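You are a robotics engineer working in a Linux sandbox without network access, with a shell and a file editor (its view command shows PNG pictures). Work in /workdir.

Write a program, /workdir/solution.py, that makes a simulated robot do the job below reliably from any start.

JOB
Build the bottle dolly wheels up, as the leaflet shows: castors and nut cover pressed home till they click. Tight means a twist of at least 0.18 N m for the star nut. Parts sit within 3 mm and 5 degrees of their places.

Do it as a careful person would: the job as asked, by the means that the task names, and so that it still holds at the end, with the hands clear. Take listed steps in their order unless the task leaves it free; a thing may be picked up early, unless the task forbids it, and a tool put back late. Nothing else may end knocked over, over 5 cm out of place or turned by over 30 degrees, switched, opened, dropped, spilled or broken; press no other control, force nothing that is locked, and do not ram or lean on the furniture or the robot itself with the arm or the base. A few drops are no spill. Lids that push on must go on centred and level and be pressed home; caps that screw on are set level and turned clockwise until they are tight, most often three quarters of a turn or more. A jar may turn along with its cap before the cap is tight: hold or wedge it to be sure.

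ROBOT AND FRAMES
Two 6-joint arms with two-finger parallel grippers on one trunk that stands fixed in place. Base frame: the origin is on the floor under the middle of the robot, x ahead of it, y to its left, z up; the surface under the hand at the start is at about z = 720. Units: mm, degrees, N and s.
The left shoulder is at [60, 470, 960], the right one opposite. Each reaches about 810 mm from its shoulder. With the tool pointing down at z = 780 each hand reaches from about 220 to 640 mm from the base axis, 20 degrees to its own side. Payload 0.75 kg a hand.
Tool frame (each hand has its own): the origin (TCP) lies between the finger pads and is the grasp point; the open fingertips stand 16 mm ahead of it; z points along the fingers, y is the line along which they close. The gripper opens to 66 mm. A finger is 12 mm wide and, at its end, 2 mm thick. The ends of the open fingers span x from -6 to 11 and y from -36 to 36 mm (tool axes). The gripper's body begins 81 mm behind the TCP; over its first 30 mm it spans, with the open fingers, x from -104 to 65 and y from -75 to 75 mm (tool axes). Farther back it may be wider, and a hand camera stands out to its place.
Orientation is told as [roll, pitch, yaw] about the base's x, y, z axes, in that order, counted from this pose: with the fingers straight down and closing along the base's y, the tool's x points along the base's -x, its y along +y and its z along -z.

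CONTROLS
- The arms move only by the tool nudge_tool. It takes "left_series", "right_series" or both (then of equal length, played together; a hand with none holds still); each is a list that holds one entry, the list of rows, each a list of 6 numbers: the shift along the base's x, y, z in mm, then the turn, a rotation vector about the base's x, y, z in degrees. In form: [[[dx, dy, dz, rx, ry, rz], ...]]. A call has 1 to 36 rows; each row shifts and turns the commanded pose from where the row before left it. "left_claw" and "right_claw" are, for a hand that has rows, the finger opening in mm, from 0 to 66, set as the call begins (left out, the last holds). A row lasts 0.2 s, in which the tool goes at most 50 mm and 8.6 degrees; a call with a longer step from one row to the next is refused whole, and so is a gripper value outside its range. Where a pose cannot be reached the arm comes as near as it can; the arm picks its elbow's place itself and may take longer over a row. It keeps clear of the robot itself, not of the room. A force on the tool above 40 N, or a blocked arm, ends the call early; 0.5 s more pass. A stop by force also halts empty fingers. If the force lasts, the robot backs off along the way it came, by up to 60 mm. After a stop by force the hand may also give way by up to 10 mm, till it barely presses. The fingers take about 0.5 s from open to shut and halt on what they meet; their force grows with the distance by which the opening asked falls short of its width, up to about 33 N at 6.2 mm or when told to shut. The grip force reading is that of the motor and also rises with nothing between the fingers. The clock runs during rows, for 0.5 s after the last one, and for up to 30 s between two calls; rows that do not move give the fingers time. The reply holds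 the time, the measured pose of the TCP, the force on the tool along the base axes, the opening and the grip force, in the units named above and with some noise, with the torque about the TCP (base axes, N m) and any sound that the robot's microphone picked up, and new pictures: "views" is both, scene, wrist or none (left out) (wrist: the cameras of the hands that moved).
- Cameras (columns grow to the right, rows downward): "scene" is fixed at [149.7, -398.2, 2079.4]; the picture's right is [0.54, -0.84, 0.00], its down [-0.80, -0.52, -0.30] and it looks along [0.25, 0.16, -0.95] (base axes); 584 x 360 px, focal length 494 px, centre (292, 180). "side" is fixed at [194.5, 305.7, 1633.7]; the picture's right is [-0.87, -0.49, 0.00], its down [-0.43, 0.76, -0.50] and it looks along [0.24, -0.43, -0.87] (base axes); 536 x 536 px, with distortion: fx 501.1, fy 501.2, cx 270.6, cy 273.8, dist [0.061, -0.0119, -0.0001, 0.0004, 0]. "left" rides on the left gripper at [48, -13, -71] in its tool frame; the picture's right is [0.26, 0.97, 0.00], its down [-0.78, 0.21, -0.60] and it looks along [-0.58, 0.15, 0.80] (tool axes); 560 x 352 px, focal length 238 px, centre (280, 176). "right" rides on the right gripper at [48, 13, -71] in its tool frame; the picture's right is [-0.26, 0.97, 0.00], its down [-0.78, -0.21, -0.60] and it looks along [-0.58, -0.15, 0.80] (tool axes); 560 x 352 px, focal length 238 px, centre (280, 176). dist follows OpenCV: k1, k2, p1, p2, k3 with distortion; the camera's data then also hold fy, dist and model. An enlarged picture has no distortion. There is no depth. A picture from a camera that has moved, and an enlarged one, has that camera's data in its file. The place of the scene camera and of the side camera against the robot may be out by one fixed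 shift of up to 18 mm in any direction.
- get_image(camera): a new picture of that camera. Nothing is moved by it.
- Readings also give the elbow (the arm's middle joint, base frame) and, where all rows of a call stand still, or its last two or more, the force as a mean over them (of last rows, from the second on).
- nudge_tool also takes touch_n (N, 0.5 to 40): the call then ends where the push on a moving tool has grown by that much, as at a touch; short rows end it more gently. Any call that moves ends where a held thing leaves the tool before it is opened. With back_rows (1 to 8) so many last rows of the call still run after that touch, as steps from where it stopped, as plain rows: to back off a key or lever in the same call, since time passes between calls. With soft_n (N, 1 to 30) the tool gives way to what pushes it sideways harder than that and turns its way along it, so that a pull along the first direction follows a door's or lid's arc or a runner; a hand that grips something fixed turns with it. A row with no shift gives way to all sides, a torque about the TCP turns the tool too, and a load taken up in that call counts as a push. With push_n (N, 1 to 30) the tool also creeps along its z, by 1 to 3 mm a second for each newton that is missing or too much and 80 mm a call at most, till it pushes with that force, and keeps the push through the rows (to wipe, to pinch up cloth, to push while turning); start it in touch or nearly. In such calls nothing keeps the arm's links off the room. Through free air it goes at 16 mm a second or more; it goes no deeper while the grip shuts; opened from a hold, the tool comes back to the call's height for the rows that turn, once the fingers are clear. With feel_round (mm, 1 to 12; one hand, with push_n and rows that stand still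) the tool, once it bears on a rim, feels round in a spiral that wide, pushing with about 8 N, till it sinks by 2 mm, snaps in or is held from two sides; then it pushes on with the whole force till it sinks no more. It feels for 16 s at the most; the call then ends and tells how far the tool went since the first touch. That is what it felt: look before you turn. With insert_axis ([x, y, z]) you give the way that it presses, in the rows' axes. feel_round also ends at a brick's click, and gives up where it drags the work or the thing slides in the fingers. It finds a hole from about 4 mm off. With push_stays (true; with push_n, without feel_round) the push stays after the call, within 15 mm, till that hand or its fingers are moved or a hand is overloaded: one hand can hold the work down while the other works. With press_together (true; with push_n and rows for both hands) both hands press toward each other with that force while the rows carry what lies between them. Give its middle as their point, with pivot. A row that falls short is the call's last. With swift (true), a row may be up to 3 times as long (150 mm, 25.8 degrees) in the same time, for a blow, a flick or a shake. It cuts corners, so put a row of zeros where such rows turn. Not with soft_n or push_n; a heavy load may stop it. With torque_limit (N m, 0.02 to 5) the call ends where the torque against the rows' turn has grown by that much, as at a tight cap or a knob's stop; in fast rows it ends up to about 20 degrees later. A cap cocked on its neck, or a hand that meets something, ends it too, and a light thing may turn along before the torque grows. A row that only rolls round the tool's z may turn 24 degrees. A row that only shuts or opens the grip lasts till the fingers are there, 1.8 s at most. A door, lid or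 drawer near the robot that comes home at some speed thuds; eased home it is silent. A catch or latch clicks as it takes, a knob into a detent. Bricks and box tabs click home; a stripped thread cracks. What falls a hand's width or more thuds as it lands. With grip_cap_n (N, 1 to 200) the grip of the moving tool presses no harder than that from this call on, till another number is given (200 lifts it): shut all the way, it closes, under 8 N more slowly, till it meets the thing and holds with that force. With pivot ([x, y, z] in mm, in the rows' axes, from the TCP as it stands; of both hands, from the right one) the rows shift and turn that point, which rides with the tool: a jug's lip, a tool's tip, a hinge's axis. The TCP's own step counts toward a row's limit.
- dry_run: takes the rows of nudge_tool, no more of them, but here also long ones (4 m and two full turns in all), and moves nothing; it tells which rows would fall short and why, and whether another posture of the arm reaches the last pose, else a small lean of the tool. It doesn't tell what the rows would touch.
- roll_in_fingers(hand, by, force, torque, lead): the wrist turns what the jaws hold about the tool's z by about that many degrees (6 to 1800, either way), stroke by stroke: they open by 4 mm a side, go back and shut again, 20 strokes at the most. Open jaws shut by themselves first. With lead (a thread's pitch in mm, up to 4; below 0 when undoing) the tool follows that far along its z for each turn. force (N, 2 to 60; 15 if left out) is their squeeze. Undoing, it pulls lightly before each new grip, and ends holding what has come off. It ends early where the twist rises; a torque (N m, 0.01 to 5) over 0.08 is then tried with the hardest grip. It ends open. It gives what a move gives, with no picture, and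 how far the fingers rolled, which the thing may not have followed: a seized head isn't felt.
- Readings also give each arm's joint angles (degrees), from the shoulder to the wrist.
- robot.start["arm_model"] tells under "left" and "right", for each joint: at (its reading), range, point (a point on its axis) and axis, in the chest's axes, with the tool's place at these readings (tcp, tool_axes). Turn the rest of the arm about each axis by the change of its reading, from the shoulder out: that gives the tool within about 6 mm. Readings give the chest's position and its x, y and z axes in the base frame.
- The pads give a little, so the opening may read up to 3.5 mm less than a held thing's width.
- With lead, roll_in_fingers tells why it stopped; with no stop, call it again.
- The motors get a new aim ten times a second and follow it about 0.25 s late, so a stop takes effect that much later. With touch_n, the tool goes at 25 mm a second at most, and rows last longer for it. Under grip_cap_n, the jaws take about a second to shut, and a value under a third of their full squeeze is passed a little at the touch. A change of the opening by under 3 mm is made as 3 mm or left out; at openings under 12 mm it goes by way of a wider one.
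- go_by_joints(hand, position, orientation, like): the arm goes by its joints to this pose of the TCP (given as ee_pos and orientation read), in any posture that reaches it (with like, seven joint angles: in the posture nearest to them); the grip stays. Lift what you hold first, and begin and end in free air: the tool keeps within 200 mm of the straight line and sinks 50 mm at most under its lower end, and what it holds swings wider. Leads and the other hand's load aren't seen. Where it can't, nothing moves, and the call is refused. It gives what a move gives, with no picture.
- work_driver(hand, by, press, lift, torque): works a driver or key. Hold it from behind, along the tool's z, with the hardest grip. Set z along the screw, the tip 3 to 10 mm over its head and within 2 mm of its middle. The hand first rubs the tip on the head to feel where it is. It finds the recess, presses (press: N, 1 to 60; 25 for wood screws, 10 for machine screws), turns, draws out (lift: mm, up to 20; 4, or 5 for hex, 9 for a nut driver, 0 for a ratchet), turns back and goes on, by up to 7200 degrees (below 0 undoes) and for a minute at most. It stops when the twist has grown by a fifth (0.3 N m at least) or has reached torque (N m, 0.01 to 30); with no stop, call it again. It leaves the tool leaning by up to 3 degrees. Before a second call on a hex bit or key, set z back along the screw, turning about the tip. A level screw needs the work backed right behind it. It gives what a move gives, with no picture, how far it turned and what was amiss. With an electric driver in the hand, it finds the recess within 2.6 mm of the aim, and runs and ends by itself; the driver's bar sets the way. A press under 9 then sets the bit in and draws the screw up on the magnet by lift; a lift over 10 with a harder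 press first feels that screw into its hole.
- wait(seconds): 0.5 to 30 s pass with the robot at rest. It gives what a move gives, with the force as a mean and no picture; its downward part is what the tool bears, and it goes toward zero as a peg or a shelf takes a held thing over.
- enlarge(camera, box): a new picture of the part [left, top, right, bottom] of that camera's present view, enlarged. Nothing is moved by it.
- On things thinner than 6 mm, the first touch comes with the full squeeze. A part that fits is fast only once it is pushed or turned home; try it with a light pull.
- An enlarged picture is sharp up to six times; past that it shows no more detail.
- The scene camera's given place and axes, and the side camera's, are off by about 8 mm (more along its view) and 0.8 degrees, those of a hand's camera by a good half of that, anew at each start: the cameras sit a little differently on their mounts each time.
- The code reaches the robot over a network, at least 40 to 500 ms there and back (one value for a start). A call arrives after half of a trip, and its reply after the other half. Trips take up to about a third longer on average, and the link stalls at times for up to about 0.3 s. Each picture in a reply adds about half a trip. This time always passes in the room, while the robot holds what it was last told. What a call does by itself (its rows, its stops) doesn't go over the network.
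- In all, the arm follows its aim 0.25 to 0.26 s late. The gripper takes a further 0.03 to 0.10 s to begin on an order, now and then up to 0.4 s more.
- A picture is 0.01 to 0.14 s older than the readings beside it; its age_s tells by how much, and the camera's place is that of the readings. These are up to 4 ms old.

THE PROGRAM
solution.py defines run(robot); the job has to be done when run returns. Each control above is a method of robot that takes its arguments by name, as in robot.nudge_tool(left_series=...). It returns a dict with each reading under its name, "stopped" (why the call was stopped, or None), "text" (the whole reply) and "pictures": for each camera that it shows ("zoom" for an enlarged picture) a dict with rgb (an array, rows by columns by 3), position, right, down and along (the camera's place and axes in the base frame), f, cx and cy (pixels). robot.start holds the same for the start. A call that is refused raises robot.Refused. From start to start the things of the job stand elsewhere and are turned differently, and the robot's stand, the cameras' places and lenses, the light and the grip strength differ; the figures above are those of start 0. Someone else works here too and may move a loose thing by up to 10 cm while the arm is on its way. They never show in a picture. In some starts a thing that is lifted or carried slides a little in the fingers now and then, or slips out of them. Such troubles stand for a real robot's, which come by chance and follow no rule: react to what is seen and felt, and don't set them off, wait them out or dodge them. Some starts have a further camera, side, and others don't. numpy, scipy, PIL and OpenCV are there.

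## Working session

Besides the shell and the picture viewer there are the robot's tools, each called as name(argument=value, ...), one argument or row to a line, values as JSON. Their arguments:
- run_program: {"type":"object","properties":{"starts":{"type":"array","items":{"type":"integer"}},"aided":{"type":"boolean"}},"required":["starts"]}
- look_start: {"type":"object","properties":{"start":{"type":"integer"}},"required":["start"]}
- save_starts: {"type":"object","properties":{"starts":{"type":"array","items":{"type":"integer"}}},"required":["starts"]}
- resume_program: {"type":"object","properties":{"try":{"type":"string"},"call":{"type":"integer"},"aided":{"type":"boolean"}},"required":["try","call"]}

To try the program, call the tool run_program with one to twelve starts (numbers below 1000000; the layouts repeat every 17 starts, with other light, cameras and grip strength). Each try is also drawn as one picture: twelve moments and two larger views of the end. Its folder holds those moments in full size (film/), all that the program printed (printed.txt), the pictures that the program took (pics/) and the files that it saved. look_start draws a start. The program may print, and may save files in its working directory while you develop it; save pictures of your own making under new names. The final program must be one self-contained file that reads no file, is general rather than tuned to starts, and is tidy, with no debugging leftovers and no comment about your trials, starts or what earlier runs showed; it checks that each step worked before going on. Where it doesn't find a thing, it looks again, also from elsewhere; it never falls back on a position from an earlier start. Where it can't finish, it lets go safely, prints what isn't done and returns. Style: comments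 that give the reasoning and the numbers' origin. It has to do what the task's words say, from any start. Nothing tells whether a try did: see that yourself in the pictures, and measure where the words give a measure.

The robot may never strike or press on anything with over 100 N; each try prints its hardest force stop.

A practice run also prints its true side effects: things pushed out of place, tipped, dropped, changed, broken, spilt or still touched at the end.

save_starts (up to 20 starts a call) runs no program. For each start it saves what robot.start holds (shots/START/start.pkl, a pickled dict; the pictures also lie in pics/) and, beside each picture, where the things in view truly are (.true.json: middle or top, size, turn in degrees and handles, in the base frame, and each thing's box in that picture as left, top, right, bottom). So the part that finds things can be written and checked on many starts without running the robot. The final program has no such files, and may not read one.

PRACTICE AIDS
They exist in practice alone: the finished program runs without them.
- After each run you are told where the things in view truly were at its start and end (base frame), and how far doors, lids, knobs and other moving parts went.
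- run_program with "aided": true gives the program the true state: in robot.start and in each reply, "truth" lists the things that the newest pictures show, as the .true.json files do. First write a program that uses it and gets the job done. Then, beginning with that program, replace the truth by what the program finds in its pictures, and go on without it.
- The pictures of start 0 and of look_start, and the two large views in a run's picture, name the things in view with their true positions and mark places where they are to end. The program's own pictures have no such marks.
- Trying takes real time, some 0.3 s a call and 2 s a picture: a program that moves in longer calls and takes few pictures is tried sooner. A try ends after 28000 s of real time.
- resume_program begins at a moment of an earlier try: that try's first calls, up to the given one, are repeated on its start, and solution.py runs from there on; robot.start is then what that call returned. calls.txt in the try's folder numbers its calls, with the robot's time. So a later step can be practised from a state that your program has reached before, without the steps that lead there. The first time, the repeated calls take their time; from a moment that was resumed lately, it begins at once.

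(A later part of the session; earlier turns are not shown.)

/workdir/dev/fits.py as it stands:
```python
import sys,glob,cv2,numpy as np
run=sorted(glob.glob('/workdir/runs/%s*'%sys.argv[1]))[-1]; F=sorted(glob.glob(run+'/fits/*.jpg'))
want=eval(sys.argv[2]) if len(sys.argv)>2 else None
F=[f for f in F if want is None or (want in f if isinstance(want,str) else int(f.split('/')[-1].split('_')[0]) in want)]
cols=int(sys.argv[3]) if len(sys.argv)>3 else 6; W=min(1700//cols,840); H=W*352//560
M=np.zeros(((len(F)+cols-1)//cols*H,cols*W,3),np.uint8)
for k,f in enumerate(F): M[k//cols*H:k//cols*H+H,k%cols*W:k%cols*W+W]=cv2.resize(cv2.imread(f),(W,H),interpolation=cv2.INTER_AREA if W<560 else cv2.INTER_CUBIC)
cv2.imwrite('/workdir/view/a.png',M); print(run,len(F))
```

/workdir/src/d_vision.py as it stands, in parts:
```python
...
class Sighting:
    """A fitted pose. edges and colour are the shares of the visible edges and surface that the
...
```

run_program(
  starts=[17,20,21,22,24,27,30,32,33],
  aided=true,
)

```text
start 17: the program ran to its end; ended at 91 s after 63 calls; force stops 0; side effects: none; picture: runs/038_start17/film.png
truly, at the start (base frame, mm): dolly hub middle [528.0, -112.0, 745.0], turned -108.0 degrees; dolly arm middle [408.0, 231.0, 736.0], turned -97.0 degrees; dolly arm middle [464.0, 225.0, 736.0], turned -97.0 degrees; dolly arm middle [520.0, 218.0, 736.0], turned -97.0 degrees; dolly arm middle [575.0, 212.0, 736.0], turned -97.0 degrees; dolly arm middle [631.0, 205.0, 736.0], turned -97.0 degrees; clamp plate middle [430.0, -355.0, 731.0], turned -90.0 degrees; star nut middle [395.0, -455.0, 734.0], turned -90.0 degrees; nut cover middle [465.0, -455.0, 729.0], turned -90.0 degrees; castor middle [543.0, -333.0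, 755.0], turned 0.0 degrees; castor middle [530.0, -545.0, 734.0], turned -107.0 degrees; castor middle [543.0, -457.0, 755.0], turned 0.0 degrees; castor middle [693.0, -314.0, 734.0], turned -131.0 degrees; castor middle [640.0, -463.0, 755.0], turned 155.0 degrees; first castor wheel middle [550.0, -333.0, 778.0], turned to -0.0 degrees (shut 0.0, open 360.0); dolly arm tray middle [520.0, 220.0, 726.0], turned -97.0 degrees
truly, at the end (base frame, mm): dolly hub middle [528.0, -112.0, 745.0], turned -108.0 degrees; dolly arm middle [408.0, 231.0, 736.0], turned -97.0 degrees; dolly arm middle [464.0, 225.0, 736.0], turned -97.0 degrees; dolly arm middle [520.0, 218.0, 736.0], turned -97.0 degrees; dolly arm middle [575.0, 212.0, 736.0], turned -97.0 degrees; dolly arm middle [631.0, 205.0, 736.0], turned -97.0 degrees; clamp plate middle [430.0, -355.0, 731.0], turned -90.0 degrees; star nut middle [395.0, -455.0, 734.0], turned -90.0 degrees; nut cover middle [465.0, -455.0, 729.0], turned -90.0 degrees; castor middle [543.0, -333.0, 755.0], turned 0.0 degrees; castor middle [530.0, -545.0, 734.0], turned -107.0 degrees; castor middle [543.0, -457.0, 755.0], turned 0.0 degrees; castor middle [693.0, -314.0, 734.0], turned -131.0 degrees; castor middle [640.0, -463.0, 755.0], turned 155.0 degrees; second castor wheel middle [507.0, -546.0, 734.0], turned to 0.0 degrees (shut 0.0, open 360.0)
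truly, parts that move: first castor wheel turns from 0 (shut) to 360 (open) degrees: -0 at the start, -0 to -0 on the way, -0 at the end; third castor wheel turns from 0 (shut) to 360 (open) degrees: 0 at the start, 0 to 0 on the way, 0 at the end; second castor wheel turns from 0 (shut) to 360 (open) degrees: 0 at the start, 0 to 0 on the way, 0 at the end; fourth castor wheel turns from 0 (shut) to 360 (open) degrees: -18.9 at the start, -18.9 to -18.9 on the way, -18.9 at the end

start 20: the program ran to its end; ended at 79 s after 65 calls; force stops 0; side effects: none; picture: runs/038_start20/film.png
truly, at the start (base frame, mm): dolly hub middle [405.0, -58.0, 745.0], turned 77.0 degrees; dolly arm middle [285.0, 234.0, 736.0], turned -86.0 degrees; dolly arm middle [341.0, 238.0, 736.0], turned -86.0 degrees; dolly arm middle [397.0, 242.0, 736.0], turned -86.0 degrees; dolly arm middle [452.0, 247.0, 736.0], turned -86.0 degrees; dolly arm middle [508.0, 251.0, 736.0], turned -86.0 degrees; clamp plate middle [309.0, -308.0, 731.0], turned -8.0 degrees; star nut middle [295.0, -405.0, 734.0], turned -90.0 degrees; nut cover middle [365.0, -405.0, 729.0], turned -90.0 degrees; castor middle [394.0, -324.0, 738.0], turned -34.0 degrees; castor middle [593.0, -304.0, 735.0], turned 114.0 degrees; castor middle [328.0, -495.0, 734.0], turned 141.0 degrees; castor middle [563.0, -226.0, 736.0], turned 137.0 degrees; castor middle [541.0, -418.0, 755.0], turned 154.0 degrees; first castor wheel middle [387.0, -347.0, 738.0], turned to 0.0 degrees (shut 0.0, open 360.0); castor tray middle [405.0, -345.0, 732.0], turned -90.0 degrees
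truly, at the end (base frame, mm): dolly hub middle [405.0, -58.0, 745.0], turned 77.0 degrees; dolly arm middle [285.0, 234.0, 736.0], turned -86.0 degrees; dolly arm middle [341.0, 238.0, 736.0], turned -86.0 degrees; dolly arm middle [397.0, 242.0, 736.0], turned -86.0 degrees; dolly arm middle [452.0, 247.0, 736.0], turned -86.0 degrees; dolly arm middle [508.0, 251.0, 736.0], turned -86.0 degrees; clamp plate middle [309.0, -308.0, 731.0], turned -8.0 degrees; star nut middle [295.0, -405.0, 734.0], turned -90.0 degrees; nut cover middle [365.0, -405.0, 729.0], turned -90.0 degrees; castor middle [394.0, -324.0, 738.0], turned -34.0 degrees; castor middle [593.0, -304.0, 735.0], turned 114.0 degrees; castor middle [328.0, -495.0, 734.0], turned 141.0 degrees; castor middle [563.0, -226.0, 736.0], turned 137.0 degrees; castor middle [541.0, -418.0, 755.0], turned 154.0 degrees; third castor wheel middle [308.0, -507.0, 734.0], turned to -4.2 degrees (shut 0.0, open 360.0); cabinet top panel middle [334.0, -865.0, 740.0], turned -94.0 degrees
truly, parts that move: first castor wheel turns from 0 (shut) to 360 (open) degrees: 0 at the start, 0 to 0 on the way, 0 at the end; third castor wheel turns from 0 (shut) to 360 (open) degrees: -4.2 at the start, -4.2 to -4.2 on the way, -4.2 at the end; fourth castor wheel turns from 0 (shut) to 360 (open) degrees: 3.1 at the start, 3.1 to 3.1 on the way, 3.1 at the end; second castor wheel turns from 0 (shut) to 360 (open) degrees: 23.4 at the start, 23.4 to 23.4 on the way, 23.4 at the end
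MISSED castor [593.0, -304.0, 735.0]
MISSED castor [563.0, -226.0, 736.0]

start 21: the program ran to its end; ended at 75 s after 55 calls; force stops 0; side effects: none; picture: runs/038_start21/film.png
truly, at the start (base frame, mm): dolly hub middle [422.0, -16.0, 745.0], turned -73.0 degrees; dolly arm middle [308.0, 286.0, 736.0], turned -94.0 degrees; dolly arm middle [364.0, 282.0, 736.0], turned -94.0 degrees; dolly arm middle [420.0, 278.0, 736.0], turned -94.0 degrees; dolly arm middle [476.0, 275.0, 736.0], turned -94.0 degrees; dolly arm middle [532.0, 271.0, 736.0], turned -94.0 degrees; clamp plate middle [306.0, -299.0, 731.0], turned -126.0 degrees; star nut middle [293.0, -427.0, 734.0], turned -177.0 degrees; nut cover middle [349.0, -409.0, 729.0], turned -89.0 degrees; castor middle [538.0, -228.0, 742.0], turned 120.0 degrees; castor middle [426.0, -347.0, 755.0], turned 1.0 degrees; castor middle [528.0, -513.0, 735.0], turned -163.0 degrees; castor middle [525.0, -315.0, 753.0], turned -180.0 degrees; castor middle [563.0, -360.0, 736.0], turned -52.0 degrees; second castor wheel middle [433.0, -347.0, 778.0], turned to -0.0 degrees (shut 0.0, open 360.0); fourth castor wheel middle [513.0, -317.0, 773.0], turned to -0.0 degrees (shut 0.0, open 360.0)
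truly, at the end (base frame, mm): dolly hub middle [422.0, -16.0, 745.0], turned -73.0 degrees; dolly arm middle [308.0, 286.0, 736.0], turned -94.0 degrees; dolly arm middle [364.0, 282.0, 736.0], turned -94.0 degrees; dolly arm middle [420.0, 278.0, 736.0], turned -94.0 degrees; dolly arm middle [476.0, 275.0, 736.0], turned -94.0 degrees; dolly arm middle [532.0, 271.0, 736.0], turned -94.0 degrees; clamp plate middle [306.0, -299.0, 731.0], turned -126.0 degrees; star nut middle [293.0, -427.0, 734.0], turned -177.0 degrees; nut cover middle [349.0, -409.0, 729.0], turned -89.0 degrees; castor middle [538.0, -228.0, 742.0], turned 120.0 degrees; castor middle [426.0, -347.0, 755.0], turned 1.0 degrees; castor middle [528.0, -513.0, 735.0], turned -163.0 degrees; castor middle [525.0, -315.0, 753.0], turned -180.0 degrees; castor middle [563.0, -360.0, 736.0], turned -52.0 degrees; cabinet top panel middle [334.0, -865.0, 740.0], turned -94.0 degrees; third castor wheel middle [505.0, -519.0, 740.0], turned to 2.9 degrees (shut 0.0, open 360.0)
truly, parts that move: second castor wheel turns from 0 (shut) to 360 (open) degrees: -0 at the start, -0 to -0 on the way, -0 at the end; fourth castor wheel turns from 0 (shut) to 360 (open) degrees: -0 at the start, -0 to -0 on the way, -0 at the end; third castor wheel turns from 0 (shut) to 360 (open) degrees: 2.9 at the start, 2.9 to 2.9 on the way, 2.9 at the end; first castor wheel turns from 0 (shut) to 360 (open) degrees: -6.5 at the start, -6.5 to -6.5 on the way, -6.5 at the end
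MISSED castor [528.0, -513.0, 735.0]
MISSED castor [563.0, -360.0, 736.0]

start 22: the program ran to its end; ended at 82 s after 53 calls; force stops 0; side effects: none; picture: runs/038_start22/film.png
truly, at the start (base frame, mm): dolly hub middle [462.0, -37.0, 745.0], turned 20.0 degrees; dolly arm middle [341.0, 169.0, 736.0], turned -73.0 degrees; dolly arm middle [394.0, 185.0, 736.0], turned -73.0 degrees; dolly arm middle [448.0, 201.0, 736.0], turned -73.0 degrees; dolly arm middle [502.0, 217.0, 736.0], turned -73.0 degrees; dolly arm middle [555.0, 233.0, 736.0], turned -73.0 degrees; clamp plate middle [324.0, -252.0, 731.0], turned -98.0 degrees; star nut middle [258.0, -338.0, 734.0], turned 78.0 degrees; nut cover middle [345.0, -356.0, 729.0], turned -98.0 degrees; castor middle [439.0, -246.0, 755.0], turned -8.0 degrees; castor middle [584.0, -280.0, 734.0], turned -85.0 degrees; castor middle [421.0, -369.0, 755.0], turned -8.0 degrees; castor middle [504.0, -286.0, 755.0], turned -8.0 degrees; castor middle [523.0, -351.0, 755.0], turned 144.0 degrees; first castor wheel middle [446.0, -247.0, 778.0], turned to -0.0 degrees (shut 0.0, open 360.0); third castor wheel middle [428.0, -370.0, 778.0], turned to 0.0 degrees (shut 0.0, open 360.0)
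truly, at the end (base frame, mm): dolly hub middle [462.0, -37.0, 745.0], turned 20.0 degrees; dolly arm middle [341.0, 169.0, 736.0], turned -73.0 degrees; dolly arm middle [394.0, 185.0, 736.0], turned -73.0 degrees; dolly arm middle [448.0, 201.0, 736.0], turned -73.0 degrees; dolly arm middle [502.0, 217.0, 736.0], turned -73.0 degrees; dolly arm middle [555.0, 233.0, 736.0], turned -73.0 degrees; clamp plate middle [324.0, -252.0, 731.0], turned -98.0 degrees; star nut middle [258.0, -338.0, 734.0], turned 78.0 degrees; nut cover middle [345.0, -356.0, 729.0], turned -98.0 degrees; castor middle [439.0, -246.0, 755.0], turned -8.0 degrees; castor middle [584.0, -280.0, 734.0], turned -85.0 degrees; castor middle [421.0, -369.0, 755.0], turned -8.0 degrees; castor middle [504.0, -286.0, 755.0], turned -8.0 degrees; castor middle [523.0, -351.0, 755.0], turned 144.0 degrees; cabinet top panel middle [334.0, -865.0, 740.0], turned -94.0 degrees; third castor wheel middle [428.0, -370.0, 778.0], turned to 0.0 degrees (shut 0.0, open 360.0)
truly, parts that move: first castor wheel turns from 0 (shut) to 360 (open) degrees: -0 at the start, -0 to -0 on the way, -0 at the end; third castor wheel turns from 0 (shut) to 360 (open) degrees: 0 at the start, 0 to 0 on the way, 0 at the end; fourth castor wheel turns from 0 (shut) to 360 (open) degrees: 0 at the start, 0 to 0 on the way, 0 at the end

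start 24: the program ran to its end; ended at 87 s after 56 calls; force stops 0; side effects: none; picture: runs/038_start24/film.png
truly, at the start (base frame, mm): dolly hub middle [511.0, -76.0, 745.0], turned -126.0 degrees; dolly arm middle [368.0, 194.0, 736.0], turned -80.0 degrees; dolly arm middle [423.0, 204.0, 736.0], turned -80.0 degrees; dolly arm middle [479.0, 213.0, 736.0], turned -80.0 degrees; dolly arm middle [534.0, 222.0, 736.0], turned -80.0 degrees; dolly arm middle [589.0, 232.0, 736.0], turned -80.0 degrees; clamp plate middle [367.0, -290.0, 731.0], turned -87.0 degrees; star nut middle [336.0, -392.0, 734.0], turned -87.0 degrees; nut cover middle [406.0, -388.0, 729.0], turned -87.0 degrees; castor middle [478.0, -263.0, 755.0], turned 3.0 degrees; castor middle [481.0, -325.0, 755.0], turned 3.0 degrees; castor middle [491.0, -511.0, 734.0], turned 79.0 degrees; castor middle [550.0, -291.0, 755.0], turned 3.0 degrees; castor middle [553.0, -353.0, 755.0], turned 3.0 degrees; second castor wheel middle [489.0, -325.0, 778.0], turned to -0.0 degrees (shut 0.0, open 360.0); first castor wheel middle [486.0, -263.0, 778.0], turned to 0.0 degrees (shut 0.0, open 360.0)
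truly, at the end (base frame, mm): dolly hub middle [511.0, -76.0, 745.0], turned -126.0 degrees; dolly arm middle [368.0, 194.0, 736.0], turned -80.0 degrees; dolly arm middle [423.0, 204.0, 736.0], turned -80.0 degrees; dolly arm middle [479.0, 213.0, 736.0], turned -80.0 degrees; dolly arm middle [534.0, 222.0, 736.0], turned -80.0 degrees; dolly arm middle [589.0, 232.0, 736.0], turned -80.0 degrees; clamp plate middle [367.0, -290.0, 731.0], turned -87.0 degrees; star nut middle [336.0, -392.0, 734.0], turned -87.0 degrees; nut cover middle [406.0, -388.0, 729.0], turned -87.0 degrees; castor middle [478.0, -263.0, 755.0], turned 3.0 degrees; castor middle [481.0, -325.0, 755.0], turned 3.0 degrees; castor middle [491.0, -511.0, 734.0], turned 79.0 degrees; castor middle [550.0, -291.0, 755.0], turned 3.0 degrees; castor middle [553.0, -353.0, 755.0], turned 3.0 degrees; cabinet top panel middle [384.0, -865.0, 740.0], turned -94.0 degrees; third castor wheel middle [515.0, -508.0, 734.0], turned to 0.0 degrees (shut 0.0, open 360.0)
truly, parts that move: second castor wheel turns from 0 (shut) to 360 (open) degrees: -0 at the start, -0 to -0 on the way, -0 at the end; first castor wheel turns from 0 (shut) to 360 (open) degrees: 0 at the start, 0 to 0 on the way, 0 at the end; third castor wheel turns from 0 (shut) to 360 (open) degrees: 0 at the start, 0 to 0 on the way, 0 at the end; fourth castor wheel turns from 0 (shut) to 360 (open) degrees: 0 at the start, 0 to 0 on the way, 0 at the end

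start 27: the program ran to its end; ended at 82 s after 59 calls; force stops 0; side effects: none; picture: runs/038_start27/film.png
truly, at the start (base frame, mm): dolly hub middle [444.0, -104.0, 745.0], turned 32.0 degrees; dolly arm middle [381.0, 135.0, 736.0], turned -81.0 degrees; dolly arm middle [436.0, 143.0, 736.0], turned -81.0 degrees; dolly arm middle [492.0, 152.0, 736.0], turned -81.0 degrees; dolly arm middle [547.0, 160.0, 736.0], turned -81.0 degrees; dolly arm middle [602.0, 169.0, 736.0], turned -81.0 degrees; clamp plate middle [380.0, -405.0, 731.0], turned -90.0 degrees; star nut middle [345.0, -505.0, 734.0], turned -90.0 degrees; nut cover middle [413.0, -492.0, 729.0], turned 71.0 degrees; castor middle [493.0, -383.0, 755.0], turned 0.0 degrees; castor middle [424.0, -309.0, 734.0], turned -113.0 degrees; castor middle [489.0, -587.0, 734.0], turned 52.0 degrees; castor middle [654.0, -367.0, 734.0], turned 13.0 degrees; castor middle [563.0, -476.0, 755.0], turned 0.0 degrees; first castor wheel middle [500.0, -383.0, 778.0], turned to 0.0 degrees (shut 0.0, open 360.0); second castor wheel middle [401.0, -307.0, 734.0], turned to 0.0 degrees (shut 0.0, open 360.0)
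truly, at the end (base frame, mm): dolly hub middle [444.0, -104.0, 745.0], turned 32.0 degrees; dolly arm middle [381.0, 135.0, 736.0], turned -81.0 degrees; dolly arm middle [436.0, 143.0, 736.0], turned -81.0 degrees; dolly arm middle [492.0, 152.0, 736.0], turned -81.0 degrees; dolly arm middle [547.0, 160.0, 736.0], turned -81.0 degrees; dolly arm middle [602.0, 169.0, 736.0], turned -81.0 degrees; clamp plate middle [380.0, -405.0, 731.0], turned -90.0 degrees; star nut middle [345.0, -505.0, 734.0], turned -90.0 degrees; nut cover middle [413.0, -492.0, 729.0], turned 71.0 degrees; castor middle [493.0, -383.0, 755.0], turned 0.0 degrees; castor middle [424.0, -309.0, 734.0], turned -113.0 degrees; castor middle [489.0, -587.0, 734.0], turned 52.0 degrees; castor middle [654.0, -367.0, 734.0], turned 13.0 degrees; castor middle [563.0, -476.0, 755.0], turned 0.0 degrees; third castor wheel middle [511.0, -595.0, 734.0], turned to 0.0 degrees (shut 0.0, open 360.0)
truly, parts that move: first castor wheel turns from 0 (shut) to 360 (open) degrees: 0 at the start, 0 to 0 on the way, 0 at the end; second castor wheel turns from 0 (shut) to 360 (open) degrees: 0 at the start, 0 to 0 on the way, 0 at the end; third castor wheel turns from 0 (shut) to 360 (open) degrees: 0 at the start, 0 to 0 on the way, 0 at the end

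start 30: the program ran to its end; ended at 84 s after 54 calls; force stops 0; side effects: none; picture: runs/038_start30/film.png
truly, at the start (base frame, mm): dolly hub middle [432.0, -49.0, 745.0], turned 16.0 degrees; dolly arm middle [334.0, 228.0, 736.0], turned -82.0 degrees; dolly arm middle [389.0, 236.0, 736.0], turned -82.0 degrees; dolly arm middle [445.0, 245.0, 736.0], turned -82.0 degrees; dolly arm middle [500.0, 253.0, 736.0], turned -82.0 degrees; dolly arm middle [555.0, 261.0, 736.0], turned -82.0 degrees; clamp plate middle [327.0, -296.0, 731.0], turned -96.0 degrees; star nut middle [281.0, -391.0, 734.0], turned -96.0 degrees; nut cover middle [376.0, -421.0, 729.0], turned -105.0 degrees; castor middle [441.0, -286.0, 755.0], turned -6.0 degrees; castor middle [541.0, -206.0, 734.0], turned -155.0 degrees; castor middle [428.0, -409.0, 755.0], turned -6.0 degrees; castor middle [579.0, -327.0, 734.0], turned 33.0 degrees; castor middle [625.0, -407.0, 735.0], turned 80.0 degrees; first castor wheel middle [448.0, -287.0, 778.0], turned to -0.0 degrees (shut 0.0, open 360.0); third castor wheel middle [435.0, -410.0, 778.0], turned to -0.0 degrees (shut 0.0, open 360.0)
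truly, at the end (base frame, mm): dolly hub middle [432.0, -49.0, 745.0], turned 16.0 degrees; dolly arm middle [334.0, 228.0, 736.0], turned -82.0 degrees; dolly arm middle [389.0, 236.0, 736.0], turned -82.0 degrees; dolly arm middle [445.0, 245.0, 736.0], turned -82.0 degrees; dolly arm middle [500.0, 253.0, 736.0], turned -82.0 degrees; dolly arm middle [555.0, 261.0, 736.0], turned -82.0 degrees; clamp plate middle [327.0, -296.0, 731.0], turned -96.0 degrees; star nut middle [281.0, -391.0, 734.0], turned -96.0 degrees; nut cover middle [376.0, -421.0, 729.0], turned -105.0 degrees; castor middle [441.0, -286.0, 755.0], turned -6.0 degrees; castor middle [541.0, -206.0, 734.0], turned -155.0 degrees; castor middle [428.0, -409.0, 755.0], turned -6.0 degrees; castor middle [579.0, -327.0, 734.0], turned 33.0 degrees; castor middle [625.0, -407.0, 735.0], turned 80.0 degrees; cabinet top panel middle [334.0, -865.0, 740.0], turned -94.0 degrees; third castor wheel middle [435.0, -410.0, 778.0], turned to -0.0 degrees (shut 0.0, open 360.0)
truly, parts that move: first castor wheel turns from 0 (shut) to 360 (open) degrees: -0 at the start, -0 to -0 on the way, -0 at the end; third castor wheel turns from 0 (shut) to 360 (open) degrees: -0 at the start, -0 to -0 on the way, -0 at the end; second castor wheel turns from 0 (shut) to 360 (open) degrees: 0 at the start, 0 to 0 on the way, 0 at the end

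start 32: the program ran to its end; ended at 113 s after 82 calls; force stops 0; side effects: none; picture: runs/038_start32/film.png
truly, at the start (base frame, mm): dolly hub middle [389.0, -139.0, 745.0], turned -81.0 degrees; dolly arm middle [339.0, 114.0, 736.0], turned -76.0 degrees; dolly arm middle [394.0, 127.0, 736.0], turned -76.0 degrees; dolly arm middle [448.0, 141.0, 736.0], turned -76.0 degrees; dolly arm middle [503.0, 154.0, 736.0], turned -76.0 degrees; dolly arm middle [557.0, 167.0, 736.0], turned -76.0 degrees; clamp plate middle [376.0, -374.0, 731.0], turned -98.0 degrees; star nut middle [328.0, -468.0, 734.0], turned -98.0 degrees; nut cover middle [396.0, -491.0, 729.0], turned -99.0 degrees; castor middle [490.0, -367.0, 755.0], turned -8.0 degrees; castor middle [482.0, -428.0, 755.0], turned -8.0 degrees; castor middle [474.0, -490.0, 755.0], turned -8.0 degrees; castor middle [556.0, -407.0, 755.0], turned -8.0 degrees; castor middle [599.0, -528.0, 742.0], turned -85.0 degrees; first castor wheel middle [498.0, -368.0, 778.0], turned to 0.0 degrees (shut 0.0, open 360.0); second castor wheel middle [489.0, -429.0, 778.0], turned to 0.0 degrees (shut 0.0, open 360.0)
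truly, at the end (base frame, mm): dolly hub middle [389.0, -139.0, 745.0], turned -81.0 degrees; dolly arm middle [339.0, 114.0, 736.0], turned -76.0 degrees; dolly arm middle [394.0, 127.0, 736.0], turned -76.0 degrees; dolly arm middle [448.0, 141.0, 736.0], turned -76.0 degrees; dolly arm middle [503.0, 154.0, 736.0], turned -76.0 degrees; dolly arm middle [557.0, 167.0, 736.0], turned -76.0 degrees; clamp plate middle [376.0, -374.0, 731.0], turned -98.0 degrees; star nut middle [328.0, -468.0, 734.0], turned -98.0 degrees; nut cover middle [396.0, -491.0, 729.0], turned -99.0 degrees; castor middle [490.0, -367.0, 755.0], turned -8.0 degrees; castor middle [482.0, -428.0, 755.0], turned -8.0 degrees; castor middle [474.0, -490.0, 755.0], turned -8.0 degrees; castor middle [556.0, -407.0, 755.0], turned -8.0 degrees; castor middle [599.0, -528.0, 742.0], turned -85.0 degrees; third castor wheel middle [481.0, -491.0, 778.0], turned to -0.0 degrees (shut 0.0, open 360.0); fifth castor wheel middle [621.0, -533.0, 735.0], turned to 0.5 degrees (shut 0.0, open 360.0)
truly, parts that move: first castor wheel turns from 0 (shut) to 360 (open) degrees: 0 at the start, 0 to 0 on the way, 0 at the end; second castor wheel turns from 0 (shut) to 360 (open) degrees: 0 at the start, 0 to 0 on the way, 0 at the end; third castor wheel turns from 0 (shut) to 360 (open) degrees: -0 at the start, -0 to -0 on the way, -0 at the end; fourth castor wheel turns from 0 (shut) to 360 (open) degrees: 0 at the start, 0 to 0 on the way, 0 at the end; fifth castor wheel turns from 0 (shut) to 360 (open) degrees: 0.5 at the start, 0.5 to 0.5 on the way, 0.5 at the end
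MISSED castor [599.0, -528.0, 742.0]

start 33: the program ran to its end; ended at 105 s after 91 calls; force stops 0; side effects: none; picture: runs/038_start33/film.png
truly, at the start (base frame, mm): dolly hub middle [559.0, -48.0, 745.0], turned 154.0 degrees; dolly arm middle [389.0, 227.0, 736.0], turned -91.0 degrees; dolly arm middle [444.0, 226.0, 736.0], turned -91.0 degrees; dolly arm middle [500.0, 224.0, 736.0], turned -91.0 degrees; dolly arm middle [556.0, 223.0, 736.0], turned -91.0 degrees; dolly arm middle [612.0, 222.0, 736.0], turned -91.0 degrees; clamp plate middle [453.0, -313.0, 731.0], turned 94.0 degrees; star nut middle [395.0, -423.0, 734.0], turned -90.0 degrees; nut cover middle [494.0, -416.0, 729.0], turned 82.0 degrees; castor middle [368.0, -361.0, 739.0], turned -20.0 degrees; castor middle [542.0, -362.0, 755.0], turned 0.0 degrees; castor middle [542.0, -424.0, 755.0], turned 0.0 degrees; castor middle [674.0, -306.0, 740.0], turned -59.0 degrees; castor middle [612.0, -393.0, 755.0], turned 0.0 degrees; cabinet top panel middle [434.0, -865.0, 740.0], turned -94.0 degrees; dolly arm tray middle [501.0, 226.0, 726.0], turned -91.0 degrees
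truly, at the end (base frame, mm): dolly hub middle [559.0, -48.0, 745.0], turned 154.0 degrees; dolly arm middle [389.0, 227.0, 736.0], turned -91.0 degrees; dolly arm middle [444.0, 226.0, 736.0], turned -91.0 degrees; dolly arm middle [500.0, 224.0, 736.0], turned -91.0 degrees; dolly arm middle [556.0, 223.0, 736.0], turned -91.0 degrees; dolly arm middle [612.0, 222.0, 736.0], turned -91.0 degrees; clamp plate middle [453.0, -313.0, 731.0], turned 94.0 degrees; star nut middle [395.0, -423.0, 734.0], turned -90.0 degrees; nut cover middle [494.0, -416.0, 729.0], turned 82.0 degrees; castor middle [368.0, -361.0, 739.0], turned -20.0 degrees; castor middle [542.0, -362.0, 755.0], turned 0.0 degrees; castor middle [542.0, -424.0, 755.0], turned 0.0 degrees; castor middle [674.0, -306.0, 740.0], turned -59.0 degrees; castor middle [612.0, -393.0, 755.0], turned 0.0 degrees; first castor wheel middle [367.0, -384.0, 739.0], turned to 1.3 degrees (shut 0.0, open 360.0); cabinet top panel middle [434.0, -865.0, 740.0], turned -94.0 degrees
truly, parts that move: first castor wheel turns from 0 (shut) to 360 (open) degrees: 1.3 at the start, 1.3 to 1.3 on the way, 1.3 at the end; second castor wheel turns from 0 (shut) to 360 (open) degrees: -0 at the start, -0 to -0 on the way, -0 at the end; fourth castor wheel turns from 0 (shut) to 360 (open) degrees: -14.8 at the start, -14.8 to -14.8 on the way, -14.8 at the end; third castor wheel turns from 0 (shut) to 360 (open) degrees: -0 at the start, -0 to -0 on the way, -0 at the end
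MISSED castor [674.0, -306.0, 740.0]
```

```bash
cd /workdir
for d in runs/038*; do grep IDENT $d/dev.log | sed "s/^.*IDENT/${d#runs/038_start}/"; done | grep castor | awk '{print $1,$3,$4,$5,$6,$7,$(NF-1),$NF}' | sort -k3 | awk '{d=substr($2,2)+0; print (d<18?"REAL":"fake"),$0}' | awk '$1=="REAL"||$NF=="True"||substr($4,2)+0>0.56' | column -c 200; echo; for d in runs/038*; do grep IDENT $d/dev.log | sed "s/^.*IDENT/${d#runs/038_start}/"; done | grep -v castor | awk '{print $2,$3,$4,$5,$6,$NF}' | sort -k1,1 -k4,4 | awk '{c[$1]++; if(c[$1]<=4||$NF=="False")print}' | column -c 200
```

```text
bash: column: command not found
bash: column: command not found
```

```bash
cd /workdir; for d in runs/038*; do grep IDENT $d/dev.log | sed "s/^.*IDENT/${d#runs/038_start}/"; done | grep castor | grep -v "tray" | awk '{print $1,$3,$4,$5,$6,$7,$(NF-1),$NF}' | sort -k3 | awk '{d=substr($2,2)+0; print (d<18?"REAL":"fake"),$0}' | awk '$1=="REAL"||$NF=="True"||substr($4,2)+0>0.56' | paste - - ; echo; for d in runs/038*; do grep IDENT $d/dev.log | sed "s/^.*IDENT/${d#runs/038_start}/"; done | grep -v castor | awk '{print $2,$3,$4,$5,$6,$NF}' | sort -k1,1 -k4,4 | awk '{c[$1]++; if(c[$1]<=4||$NF=="False")print}' | paste - - -
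```

```text
fake 32 d28 e0.55 w0.43 c0.92 s0.87 14 True	REAL 22 d17 e0.55 w0.47 c0.69 s0.74 57 False
fake 32 d117 e0.58 w0.35 c0.51 s1.00 46 False	fake 33 d223 e0.58 w0.48 c0.98 s0.27 42 True
fake 33 d100 e0.58 w0.49 c0.71 s1.00 20 False	fake 22 d62 e0.59 w0.52 c0.58 s1.00 20 False
fake 22 d62 e0.61 w0.59 c0.58 s1.00 19 False	fake 21 d24 e0.62 w0.52 c0.71 s0.69 76 True
fake 20 d18 e0.74 w0.72 c0.89 s1.00 94 True	REAL 27 d8 e0.76 w0.75 c0.78 s1.00 89 True
REAL 27 d10 e0.78 w0.76 c0.80 s1.00 91 True	REAL 27 d7 e0.79 w0.74 c0.96 s1.00 89 True
REAL 30 d14 e0.79 w0.77 c0.80 s1.00 93 True	REAL 20 d15 e0.80 w0.75 c0.62 s1.00 92 True
REAL 22 d10 e0.80 w0.78 c0.76 s1.00 89 True	fake 20 d18 e0.81 w0.78 c0.95 s1.00 93 True
REAL 24 d5 e0.81 w0.79 c0.77 s1.00 89 True	REAL 20 d16 e0.81 w0.80 c0.88 s0.99 6 True
REAL 33 d13 e0.82 w0.79 c0.87 s0.83 89 True	REAL 30 d5 e0.82 w0.79 c0.92 s1.00 91 True
REAL 20 d9 e0.82 w0.80 c0.78 s1.00 91 True	REAL 27 d11 e0.82 w0.80 c0.88 s0.95 2 True
REAL 32 d9 e0.83 w0.79 c0.86 s0.93 3 True	REAL 32 d11 e0.83 w0.80 c0.82 s0.93 3 True
REAL 21 d11 e0.83 w0.80 c0.95 s1.00 95 True	REAL 32 d10 e0.83 w0.81 c0.83 s0.94 3 True
REAL 32 d10 e0.83 w0.81 c0.83 s0.95 3 True	REAL 22 d3 e0.83 w0.81 c0.92 s0.99 5 True
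REAL 17 d7 e0.84 w0.80 c0.75 s1.00 89 True	REAL 17 d2 e0.84 w0.81 c0.82 s0.98 3 True
fake 21 d19 e0.84 w0.81 c0.82 s1.00 93 True	REAL 27 d10 e0.84 w0.81 c0.83 s0.93 2 True
REAL 17 d14 e0.84 w0.84 c0.78 s1.00 90 True	REAL 30 d5 e0.85 w0.81 c0.89 s0.93 1 True
REAL 33 d8 e0.85 w0.81 c0.94 s1.00 1 True	REAL 33 d8 e0.85 w0.84 c0.94 s1.00 1 True
REAL 21 d17 e0.86 w0.83 c0.86 s0.95 1 True	REAL 30 d14 e0.86 w0.84 c0.86 s1.00 88 True
REAL 33 d8 e0.86 w0.85 c0.84 s1.00 1 True	REAL 24 d3 e0.86 w0.85 c0.88 s0.97 1 True
REAL 24 d3 e0.86 w0.85 c0.89 s0.96 0 True	REAL 17 d12 e0.87 w0.85 c0.85 s0.96 1 True
REAL 22 d7 e0.87 w0.85 c0.92 s0.96 1 True	REAL 21 d8 e0.87 w0.86 c0.86 s1.00 13 True
REAL 24 d2 e0.87 w0.86 c0.92 s0.97 0 True	REAL 22 d7 e0.87 w0.86 c0.93 s0.96 1 True
REAL 17 d13 e0.87 w0.87 c0.81 s0.95 1 True	REAL 22 d6 e0.88 w0.86 c0.92 s0.96 1 True
REAL 30 d4 e0.88 w0.87 c0.88 s0.95 1 True	REAL 24 d2 e0.88 w0.87 c0.93 s0.98 1 True

arm d4 e0.57 w0.36 c0.61 False	arm d16 e0.71 w0.42 c0.80 True	arm d3 e0.66 w0.42 c0.99 True
arm d4 e0.70 w0.42 c0.99 True	arm d11 e0.77 w0.70 c0.21 False	arm d12 e0.77 w0.70 c0.10 False
arm d13 e0.78 w0.70 c0.14 False	cover d4 e0.74 w0.70 c0.94 True	cover d7 e0.81 w0.72 c1.00 True
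cover d8 e0.80 w0.74 c0.93 True	cover d8 e0.84 w0.80 c0.95 True	hub d22 e0.60 w0.57 c0.91 True
hub d22 e0.61 w0.58 c0.87 True	hub d16 e0.66 w0.63 c0.87 True	hub d19 e0.68 w0.63 c0.81 True
nut d22 e0.21 w0.18 c0.25 False	nut d6 e0.56 w0.29 c0.98 True	nut d8 e0.51 w0.33 c0.92 False
nut d152 e0.38 w0.36 c0.58 False	nut d160 e0.41 w0.38 c0.57 False	nut d224 e0.43 w0.39 c0.64 False
plate d551 e0.00 w0.00 c0.00 False	plate d107 e0.18 w0.15 c0.90 False	plate d134 e0.30 w0.19 c0.83 False
plate d133 e0.31 w0.21 c0.81 False	plate d136 e0.26 w0.22 c0.80 False	plate d114 e0.27 w0.24 c0.88 False
plate d309 e0.33 w0.31 c0.88 False	plate d11 e0.56 w0.33 c0.78 False	plate d293 e0.35 w0.33 c0.82 False
tray d-1 e0.31 w0.19 c0.51 False	tray d-1 e0.32 w0.25 c0.49 False	tray d-1 e0.36 w0.26 c0.45 False
tray d-1 e0.58 w0.47 c0.89 True	tray d-1 e0.59 w0.57 c0.70 False	
```

```bash
cd /workdir; for s in 32 33 21 17; do echo == $s; grep -E "IDENT|SETBACK" runs/038_start$s/dev.log | cut -c1-100 | sed 's/  */ /g; s/IDENT //; s/^\[\([0-9]*\) [0-9]*\]/\1/' | paste - -; done
```

```text
== 32
5 hub d22 e0.61 w0.58 c0.87 s1.00 [ 410.36 -135.81 745.3 ] tilt 0 True	27 hub d22 e0.60 w0.57 c0.91 s1.00 [ 410.33 -135.77 745.32] tilt 0 True
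29 tray d-1 e0.65 w0.55 c0.65 s1.00 [ 446.43 -417.09 731.58] tilt 0 True	31 tray d-1 e0.71 w0.61 c0.57 s1.00 [446.33 140.58 725.43] tilt 0 True
33 arm d4 e0.70 w0.46 c0.64 s0.90 [553.53 164.21 734.89] tilt 3 True	34 arm d4 e0.65 w0.44 c0.60 s0.90 [446.69 137.17 734.87] tilt 3 True
35 arm d3 e0.65 w0.46 c0.94 s0.90 [393.29 123.86 734.89] tilt 3 True	36 arm d4 e0.57 w0.36 c0.61 s0.91 [499.69 152.19 734.9 ] tilt 3 False
37 arm d4 e0.65 w0.47 c0.94 s0.90 [339.92 110.39 734.88] tilt 3 True	40 arm d9 e0.82 w0.77 c0.98 s1.00 [497.88 146.16 734.47] tilt 8 True
43 plate d6 e0.67 w0.50 c0.97 s0.80 [ 379.19 -369.01 731.37] tilt 0 True	45 nut d8 e0.64 w0.59 c0.84 s0.89 [ 333.67 -462.5 734.43] tilt 0 True
47 cover d8 e0.80 w0.74 c0.93 s0.78 [ 401.28 -484.97 728.98] tilt 0 True	49 castor d9 e0.83 w0.79 c0.86 s0.93 [ 563.44 -402.16 761.59] tilt 3 True
50 castor d10 e0.83 w0.81 c0.83 s0.95 [ 498.76 -363.08 761.57] tilt 3 True	51 castor d23 e0.38 w0.30 c0.58 s0.74 [ 475.05 -350.01 738.58] tilt 67 False
52 castor d10 e0.83 w0.81 c0.83 s0.94 [ 491.13 -423.59 761.67] tilt 3 True	53 castor d235 e0.43 w0.32 c0.47 s1.00 [ 701.29 -221.85 762. ] tilt 10 False
54 castor d60 e0.42 w0.27 c0.42 s0.73 [ 584.16 -469.37 738.52] tilt 71 False	55 castor d175 e0.33 w0.31 c0.65 s1.00 [ 729.83 -386.12 749.48] tilt 116 False
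56 castor d31 e0.21 w0.20 c0.29 s0.39 [ 518.17 -379.34 748.88] tilt 111 False	58 castor d11 e0.83 w0.80 c0.82 s0.93 [ 483.41 -484.07 761.88] tilt 3 True
59 castor d125 e0.53 w0.27 c0.49 s1.00 [ 704.4 -595.68 748.86] tilt 57 False	60 castor d117 e0.58 w0.35 c0.51 s1.00 [ 696.36 -593.66 749.37] tilt 46 False
61 castor d24 e0.42 w0.37 c0.51 s0.84 [ 451.72 -499.14 747.03] tilt 97 False	62 castor d23 e0.43 w0.24 c0.62 s0.86 [ 461.68 -417.62 748.92] tilt 59 False
64 castor d22 e0.41 w0.29 c0.58 s0.85 [ 469.21 -358.88 748.9 ] tilt 74 False	65 castor d22 e0.44 w0.21 c0.63 s0.85 [ 468.26 -366.26 748.95] tilt 61 False
66 castor d184 e0.45 w0.20 c0.47 s1.00 [ 307.31 -348.9 761.98] tilt 2 False	67 castor d43 e0.45 w0.41 c0.48 s1.00 [ 481.27 -324.52 762.01] tilt 13 False
69 castor d23 e0.40 w0.29 c0.55 s0.77 [ 451.6 -495.22 749.56] tilt 106 False	70 castor d152 e0.39 w0.38 c0.74 s1.00 [ 329.79 -441.64 762.02] tilt 7 False
71 castor d23 e0.40 w0.28 c0.56 s0.78 [ 451.85 -495.85 749.55] tilt 108 False	72 castor d186 e0.42 w0.26 c0.71 s1.00 [ 295.43 -439.54 761.96] tilt 7 False
75 castor d28 e0.40 w0.23 c0.71 s0.43 [ 504.17 -343.09 744.58] tilt 98 False	76 castor d58 e0.40 w0.30 c0.66 s1.00 [ 582.17 -472.02 773.19] tilt 110 False
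77 castor d64 e0.37 w0.20 c0.70 s1.00 [ 535.3 -322.32 759.78] tilt 5 False	78 castor d29 e0.35 w0.17 c0.72 s0.72 [ 496.89 -338.92 746.32] tilt 83 False
81 castor d28 e0.43 w0.29 c0.65 s1.00 [ 585.04 -504.06 757.38] tilt 5 False	82 castor d28 e0.55 w0.43 c0.92 s0.87 [ 480.85 -516.96 762.84] tilt 14 True
== 33
5 hub d19 e0.68 w0.63 c0.81 s1.00 [566.76 -65.48 745.14] tilt 0 True	26 hub d19 e0.68 w0.63 c0.82 s1.00 [566.73 -65.48 745.15] tilt 0 True
28 tray d-1 e0.58 w0.47 c0.89 s1.00 [ 500.68 -368.08 731.81] tilt 0 True	30 tray d-1 e0.76 w0.74 c0.66 s1.00 [500.44 213.89 725.56] tilt 0 True
32 arm d10 e0.77 w0.71 c0.72 s0.88 [392.49 217.75 734.86] tilt 3 True	33 arm d11 e0.77 w0.70 c0.44 s0.89 [448.13 215.74 734.86] tilt 3 True
34 arm d13 e0.78 w0.70 c0.14 s0.89 [615.11 209.71 734.88] tilt 3 False	35 arm d11 e0.77 w0.70 c0.21 s0.89 [503.78 213.74 734.86] tilt 3 False
36 arm d12 e0.77 w0.70 c0.10 s0.89 [559.42 211.72 734.87] tilt 3 False	39 arm d10 e0.82 w0.77 c0.97 s0.94 [502.28 233.42 741.16] tilt 5 True
40 arm d8 e0.79 w0.75 c0.88 s0.95 [557.37 230.51 740.92] tilt 2 True	41 arm d16 e0.71 w0.42 c0.80 s0.40 [616.32 206.52 735.7 ] tilt 173 True
44 plate d551 e0.00 w0.00 c0.00 s0.00 [0. 0. 7.5] tilt 0 False	45 plate d107 e0.18 w0.15 c0.90 s0.75 [ 560.38 -318.01 731.5 ] tilt 0 False
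48 plate d11 e0.56 w0.33 c0.78 s0.30 [ 447.53 -322.89 742.96] tilt 13 False	49 plate d133 e0.31 w0.21 c0.81 s0.98 [ 549.47 -404.45 748.24] tilt 20 False
50 plate d134 e0.30 w0.19 c0.83 s0.83 [ 546.66 -409.08 737.46] tilt 15 False	51 plate d114 e0.27 w0.24 c0.88 s0.72 [ 553.85 -366.86 727.42] tilt 4 False
54 plate d293 e0.35 w0.33 c0.82 s1.00 [ 734.65 -394.96 740.05] tilt 21 False	55 plate d309 e0.33 w0.31 c0.88 s1.00 [ 748.57 -401.69 740.12] tilt 32 False
56 plate d136 e0.26 w0.22 c0.80 s0.91 [ 565.92 -388.18 731.48] tilt 4 False	58 plate d8 e0.78 w0.71 c0.86 s0.37 [ 447.57 -318.32 740.03] tilt 4 True
60 nut d22 e0.21 w0.18 c0.25 s0.40 [ 375.19 -433.51 734.5 ] tilt 0 False	61 nut d160 e0.41 w0.38 c0.57 s0.89 [ 548.19 -377.86 734.49] tilt 0 False
62 nut d224 e0.43 w0.39 c0.64 s0.89 [ 619. -409.77 734.5 ] tilt 0 False	63 nut d152 e0.38 w0.36 c0.58 s0.89 [ 545.82 -439.35 734.5 ] tilt 0 False
66 nut d8 e0.51 w0.33 c0.92 s0.37 [ 390.99 -429.75 733.82] tilt 159 False	67 nut d6 e0.56 w0.29 c0.98 s0.28 [ 394.78 -429.01 733.15] tilt 170 True
70 cover d7 e0.81 w0.72 c1.00 s0.37 [ 490.26 -421.58 729. ] tilt 0 True	72 castor d101 e0.56 w0.54 c0.71 s1.00 [ 280.33 -411.06 762.38] tilt 20 False
73 castor d13 e0.82 w0.79 c0.87 s0.83 [ 368.6 -373.99 739.41] tilt 89 True	74 castor d198 e0.38 w0.34 c0.92 s0.87 [ 214.13 -485.25 747.07] tilt 113 False
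75 castor d162 e0.31 w0.21 c0.94 s1.00 [ 262.77 -484.67 748.94] tilt 74 False	76 castor d215 e0.38 w0.33 c0.88 s1.00 [ 218.49 -515.83 762. ] tilt 12 False
77 castor d101 e0.54 w0.44 c0.75 s1.00 [ 280.31 -410.8 761.99] tilt 5 False	78 castor d100 e0.58 w0.49 c0.71 s1.00 [ 279.38 -408.22 762.01] tilt 20 False
79 castor d61 e0.39 w0.37 c0.69 s0.95 [ 387.32 -418.66 761.96] tilt 10 False	81 castor d509 e0.00 w0.00 c0.00 s0.00 [ 8.5 0. 36. ] tilt 0 False
82 castor d303 e0.34 w0.09 c0.96 s0.59 [ 200.63 -108.86 748.36] tilt 72 False	83 castor d223 e0.43 w0.31 c0.93 s0.55 [ 199.48 -214.94 737.93] tilt 62 False
84 castor d234 e0.32 w0.09 c0.85 s1.00 [ 221.96 -178.78 762. ] tilt 6 False	85 castor d56 e0.30 w0.11 c0.45 s1.00 [ 407.83 -321.22 762. ] tilt 13 False
86 castor d223 e0.58 w0.48 c0.98 s0.27 [ 193.48 -221.97 748.95] tilt 42 True	87 castor d183 e0.39 w0.34 c0.75 s1.00 [ 221.36 -251.98 761.99] tilt 11 False
89 castor d8 e0.85 w0.84 c0.94 s1.00 [ 543.86 -369.92 762.02] tilt 1 True	90 castor d8 e0.86 w0.85 c0.84 s1.00 [ 543.63 -431.5 761.83] tilt 1 True
91 castor d8 e0.85 w0.81 c0.94 s1.00 [ 613.28 -400.88 761.89] tilt 1 True	
== 21
5 hub d36 e0.78 w0.76 c0.93 s1.00 [431.74 -51.11 745.45] tilt 0 True	26 hub d36 e0.80 w0.77 c0.91 s1.00 [431.73 -51.13 745.46] tilt 0 True
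28 tray d-1 e0.59 w0.57 c0.70 s1.00 [ 396.78 -355. 731.89] tilt 0 False	29 tray d-1 e0.32 w0.25 c0.49 s1.00 [ 308.62 -448.54 731.81] tilt 0 False
30 tray d-1 e0.31 w0.19 c0.51 s1.00 [ 309.75 -307.72 731.86] tilt 0 False	31 tray d-1 e0.36 w0.26 c0.45 s0.96 [ 309.76 -403.56 731.95] tilt 0 False
34 tray d-1 e0.64 w0.53 c0.83 s0.53 [ 390.32 -352.56 732.71] tilt 0 True	37 tray d-1 e0.80 w0.71 c0.64 s1.00 [425.6 274.95 725.11] tilt 0 True
39 arm d9 e0.69 w0.59 c0.97 s0.89 [371.13 276.31 734.83] tilt 3 True	40 arm d9 e0.74 w0.55 c0.97 s0.91 [315.41 280.2 734.84] tilt 3 True
41 arm d9 e0.73 w0.66 c0.96 s0.91 [538.36 265.06 734.83] tilt 3 True	42 arm d9 e0.63 w0.61 c0.97 s0.90 [426.74 272.51 734.86] tilt 3 True
43 arm d9 e0.72 w0.63 c0.96 s0.90 [482.56 268.81 734.83] tilt 3 True	45 plate d12 e0.77 w0.73 c0.96 s0.79 [ 313.57 -307.77 731.52] tilt 0 True
47 nut d13 e0.70 w0.66 c0.87 s0.88 [ 300.3 -437.95 734.53] tilt 0 True	49 cover d13 e0.93 w0.89 c0.96 s0.76 [ 357.35 -419.58 729. ] tilt 0 True
51 castor d11 e0.83 w0.80 c0.95 s1.00 [ 548.54 -225.96 745.34] tilt 95 True	52 castor d8 e0.87 w0.86 c0.86 s1.00 [ 526.7 -322.76 762.03] tilt 13 True
53 castor d17 e0.86 w0.83 c0.86 s0.95 [ 440.01 -356.05 762.02] tilt 1 True	54 castor d19 e0.84 w0.81 c0.82 s1.00 [ 579.84 -367.7 743.19] tilt 93 True
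55 castor d24 e0.62 w0.52 c0.71 s0.69 [ 537.09 -293.86 738.94] tilt 76 True	
== 17
5 hub d13 e0.72 w0.70 c0.99 s1.00 [ 529.37 -124.81 745.1 ] tilt 0 True	27 hub d13 e0.73 w0.70 c0.98 s1.00 [ 529.42 -124.82 745.09] tilt 0 True
29 tray d-1 e0.66 w0.61 c0.66 s1.00 [ 511.54 -398.8 731.95] tilt 0 True	31 tray d-1 e0.73 w0.70 c0.55 s1.00 [519.59 212.12 725.64] tilt 0 True
33 arm d7 e0.71 w0.63 c0.73 s0.87 [633.53 198.66 734.7 ] tilt 3 True	34 arm d9 e0.62 w0.57 c0.97 s0.86 [411.82 223.2 734.69] tilt 3 True
35 arm d9 e0.70 w0.60 c0.96 s0.86 [467.28 217.03 734.67] tilt 3 True	36 arm d8 e0.71 w0.63 c0.95 s0.87 [578.1 204.78 734.69] tilt 3 True
37 arm d8 e0.70 w0.61 c0.96 s0.87 [522.7 210.92 734.68] tilt 3 True	39 plate d8 e0.66 w0.56 c0.98 s0.80 [ 435.82 -359.97 731.42] tilt 0 True
41 nut d9 e0.67 w0.66 c0.77 s0.88 [ 402.1 -459.88 734.48] tilt 0 True	43 cover d8 e0.84 w0.80 c0.95 s0.77 [ 471.81 -459.6 728.98] tilt 0 True
45 castor d12 e0.87 w0.85 c0.85 s0.96 [ 554.33 -337.74 762.02] tilt 1 True	46 castor d14 e0.84 w0.84 c0.78 s1.00 [ 698.38 -326.44 736.6 ] tilt 90 True
47 castor d44 e0.39 w0.38 c0.58 s0.88 [ 649.2 -306.21 738.51] tilt 80 False	48 castor d80 e0.35 w0.14 c0.58 s0.92 [ 650.43 -383.6 748.92] tilt 62 False
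49 castor d27 e0.38 w0.35 c0.56 s0.90 [ 534.08 -307.65 737.91] tilt 70 False	51 castor d13 e0.87 w0.87 c0.81 s0.95 [ 555.01 -461.31 761.9 ] tilt 1 True
52 castor d2 e0.84 w0.81 c0.82 s0.98 [ 640.91 -464.65 761.77] tilt 3 True	53 castor d160 e0.25 w0.15 c0.77 s1.00 [ 774.98 -548.14 748.91] tilt 68 False
54 castor d159 e0.27 w0.14 c0.75 s1.00 [ 775. -547.93 748.94] tilt 69 False	55 castor d24 e0.42 w0.23 c0.62 s0.51 [ 650.18 -441.28 738.59] tilt 69 False
56 castor d120 e0.38 w0.20 c0.47 s1.00 [ 710.4 -559.78 738.52] tilt 58 False	58 castor d28 e0.35 w0.26 c0.63 s0.91 [ 537.97 -305.59 748.87] tilt 114 False
59 castor d27 e0.37 w0.32 c0.56 s0.89 [ 535.48 -307.58 737.93] tilt 65 False	60 castor d179 e0.34 w0.31 c0.54 s0.99 [ 528.3 -154.26 762.02] tilt 10 False
61 castor d28 e0.35 w0.27 c0.63 s0.92 [ 539.15 -305.7 748.86] tilt 112 False	63 castor d7 e0.84 w0.80 c0.75 s1.00 [ 528.96 -551.83 736.54] tilt 89 True
```

```bash
cd /workdir; grep -E "fit#" runs/038_start33/dev.log | awk '{print $1,$3,$4}' | tr -d '[' | sed 's/fit#//' | awk '$1>=28 && $1<=70 {a[$1]=$2" "$3} END{for(k in a) print k,a[k]}' | sort -n | tr '\n' ';'; python3 - <<'E'
import subprocess,re
L=[l for l in open('/workdir/runs/038_start33/dev.log') if 'fit#' in l]
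last={}
for l in L:
    m=re.match(r'\[(\d+) .*fit#(\d+)',l); last[int(m[1])]=int(m[2])
print(subprocess.run(['python3','dev/fits.py','038_start33',str([last[k] for k in (28,34,39,41,45,48,58,60,67,70,73,86)]),'3'],capture_output=True,text=True).stdout)
E
```

```text
28 12 tray;30 13 tray;32 14 arm;33 15 arm;34 16 arm;35 17 arm;36 18 arm;39 19 arm;40 20 arm;41 24 arm;44 25 plate;45 26 plate;48 30 plate;49 31 plate;50 32 plate;51 33 plate;54 34 plate;55 35 plate;56 36 plate;58 37 plate;60 38 nut;61 39 nut;62 40 nut;63 41 nut;66 45 nut;67 49 nut;70 50 cover;/workdir/runs/038_start33 12
```

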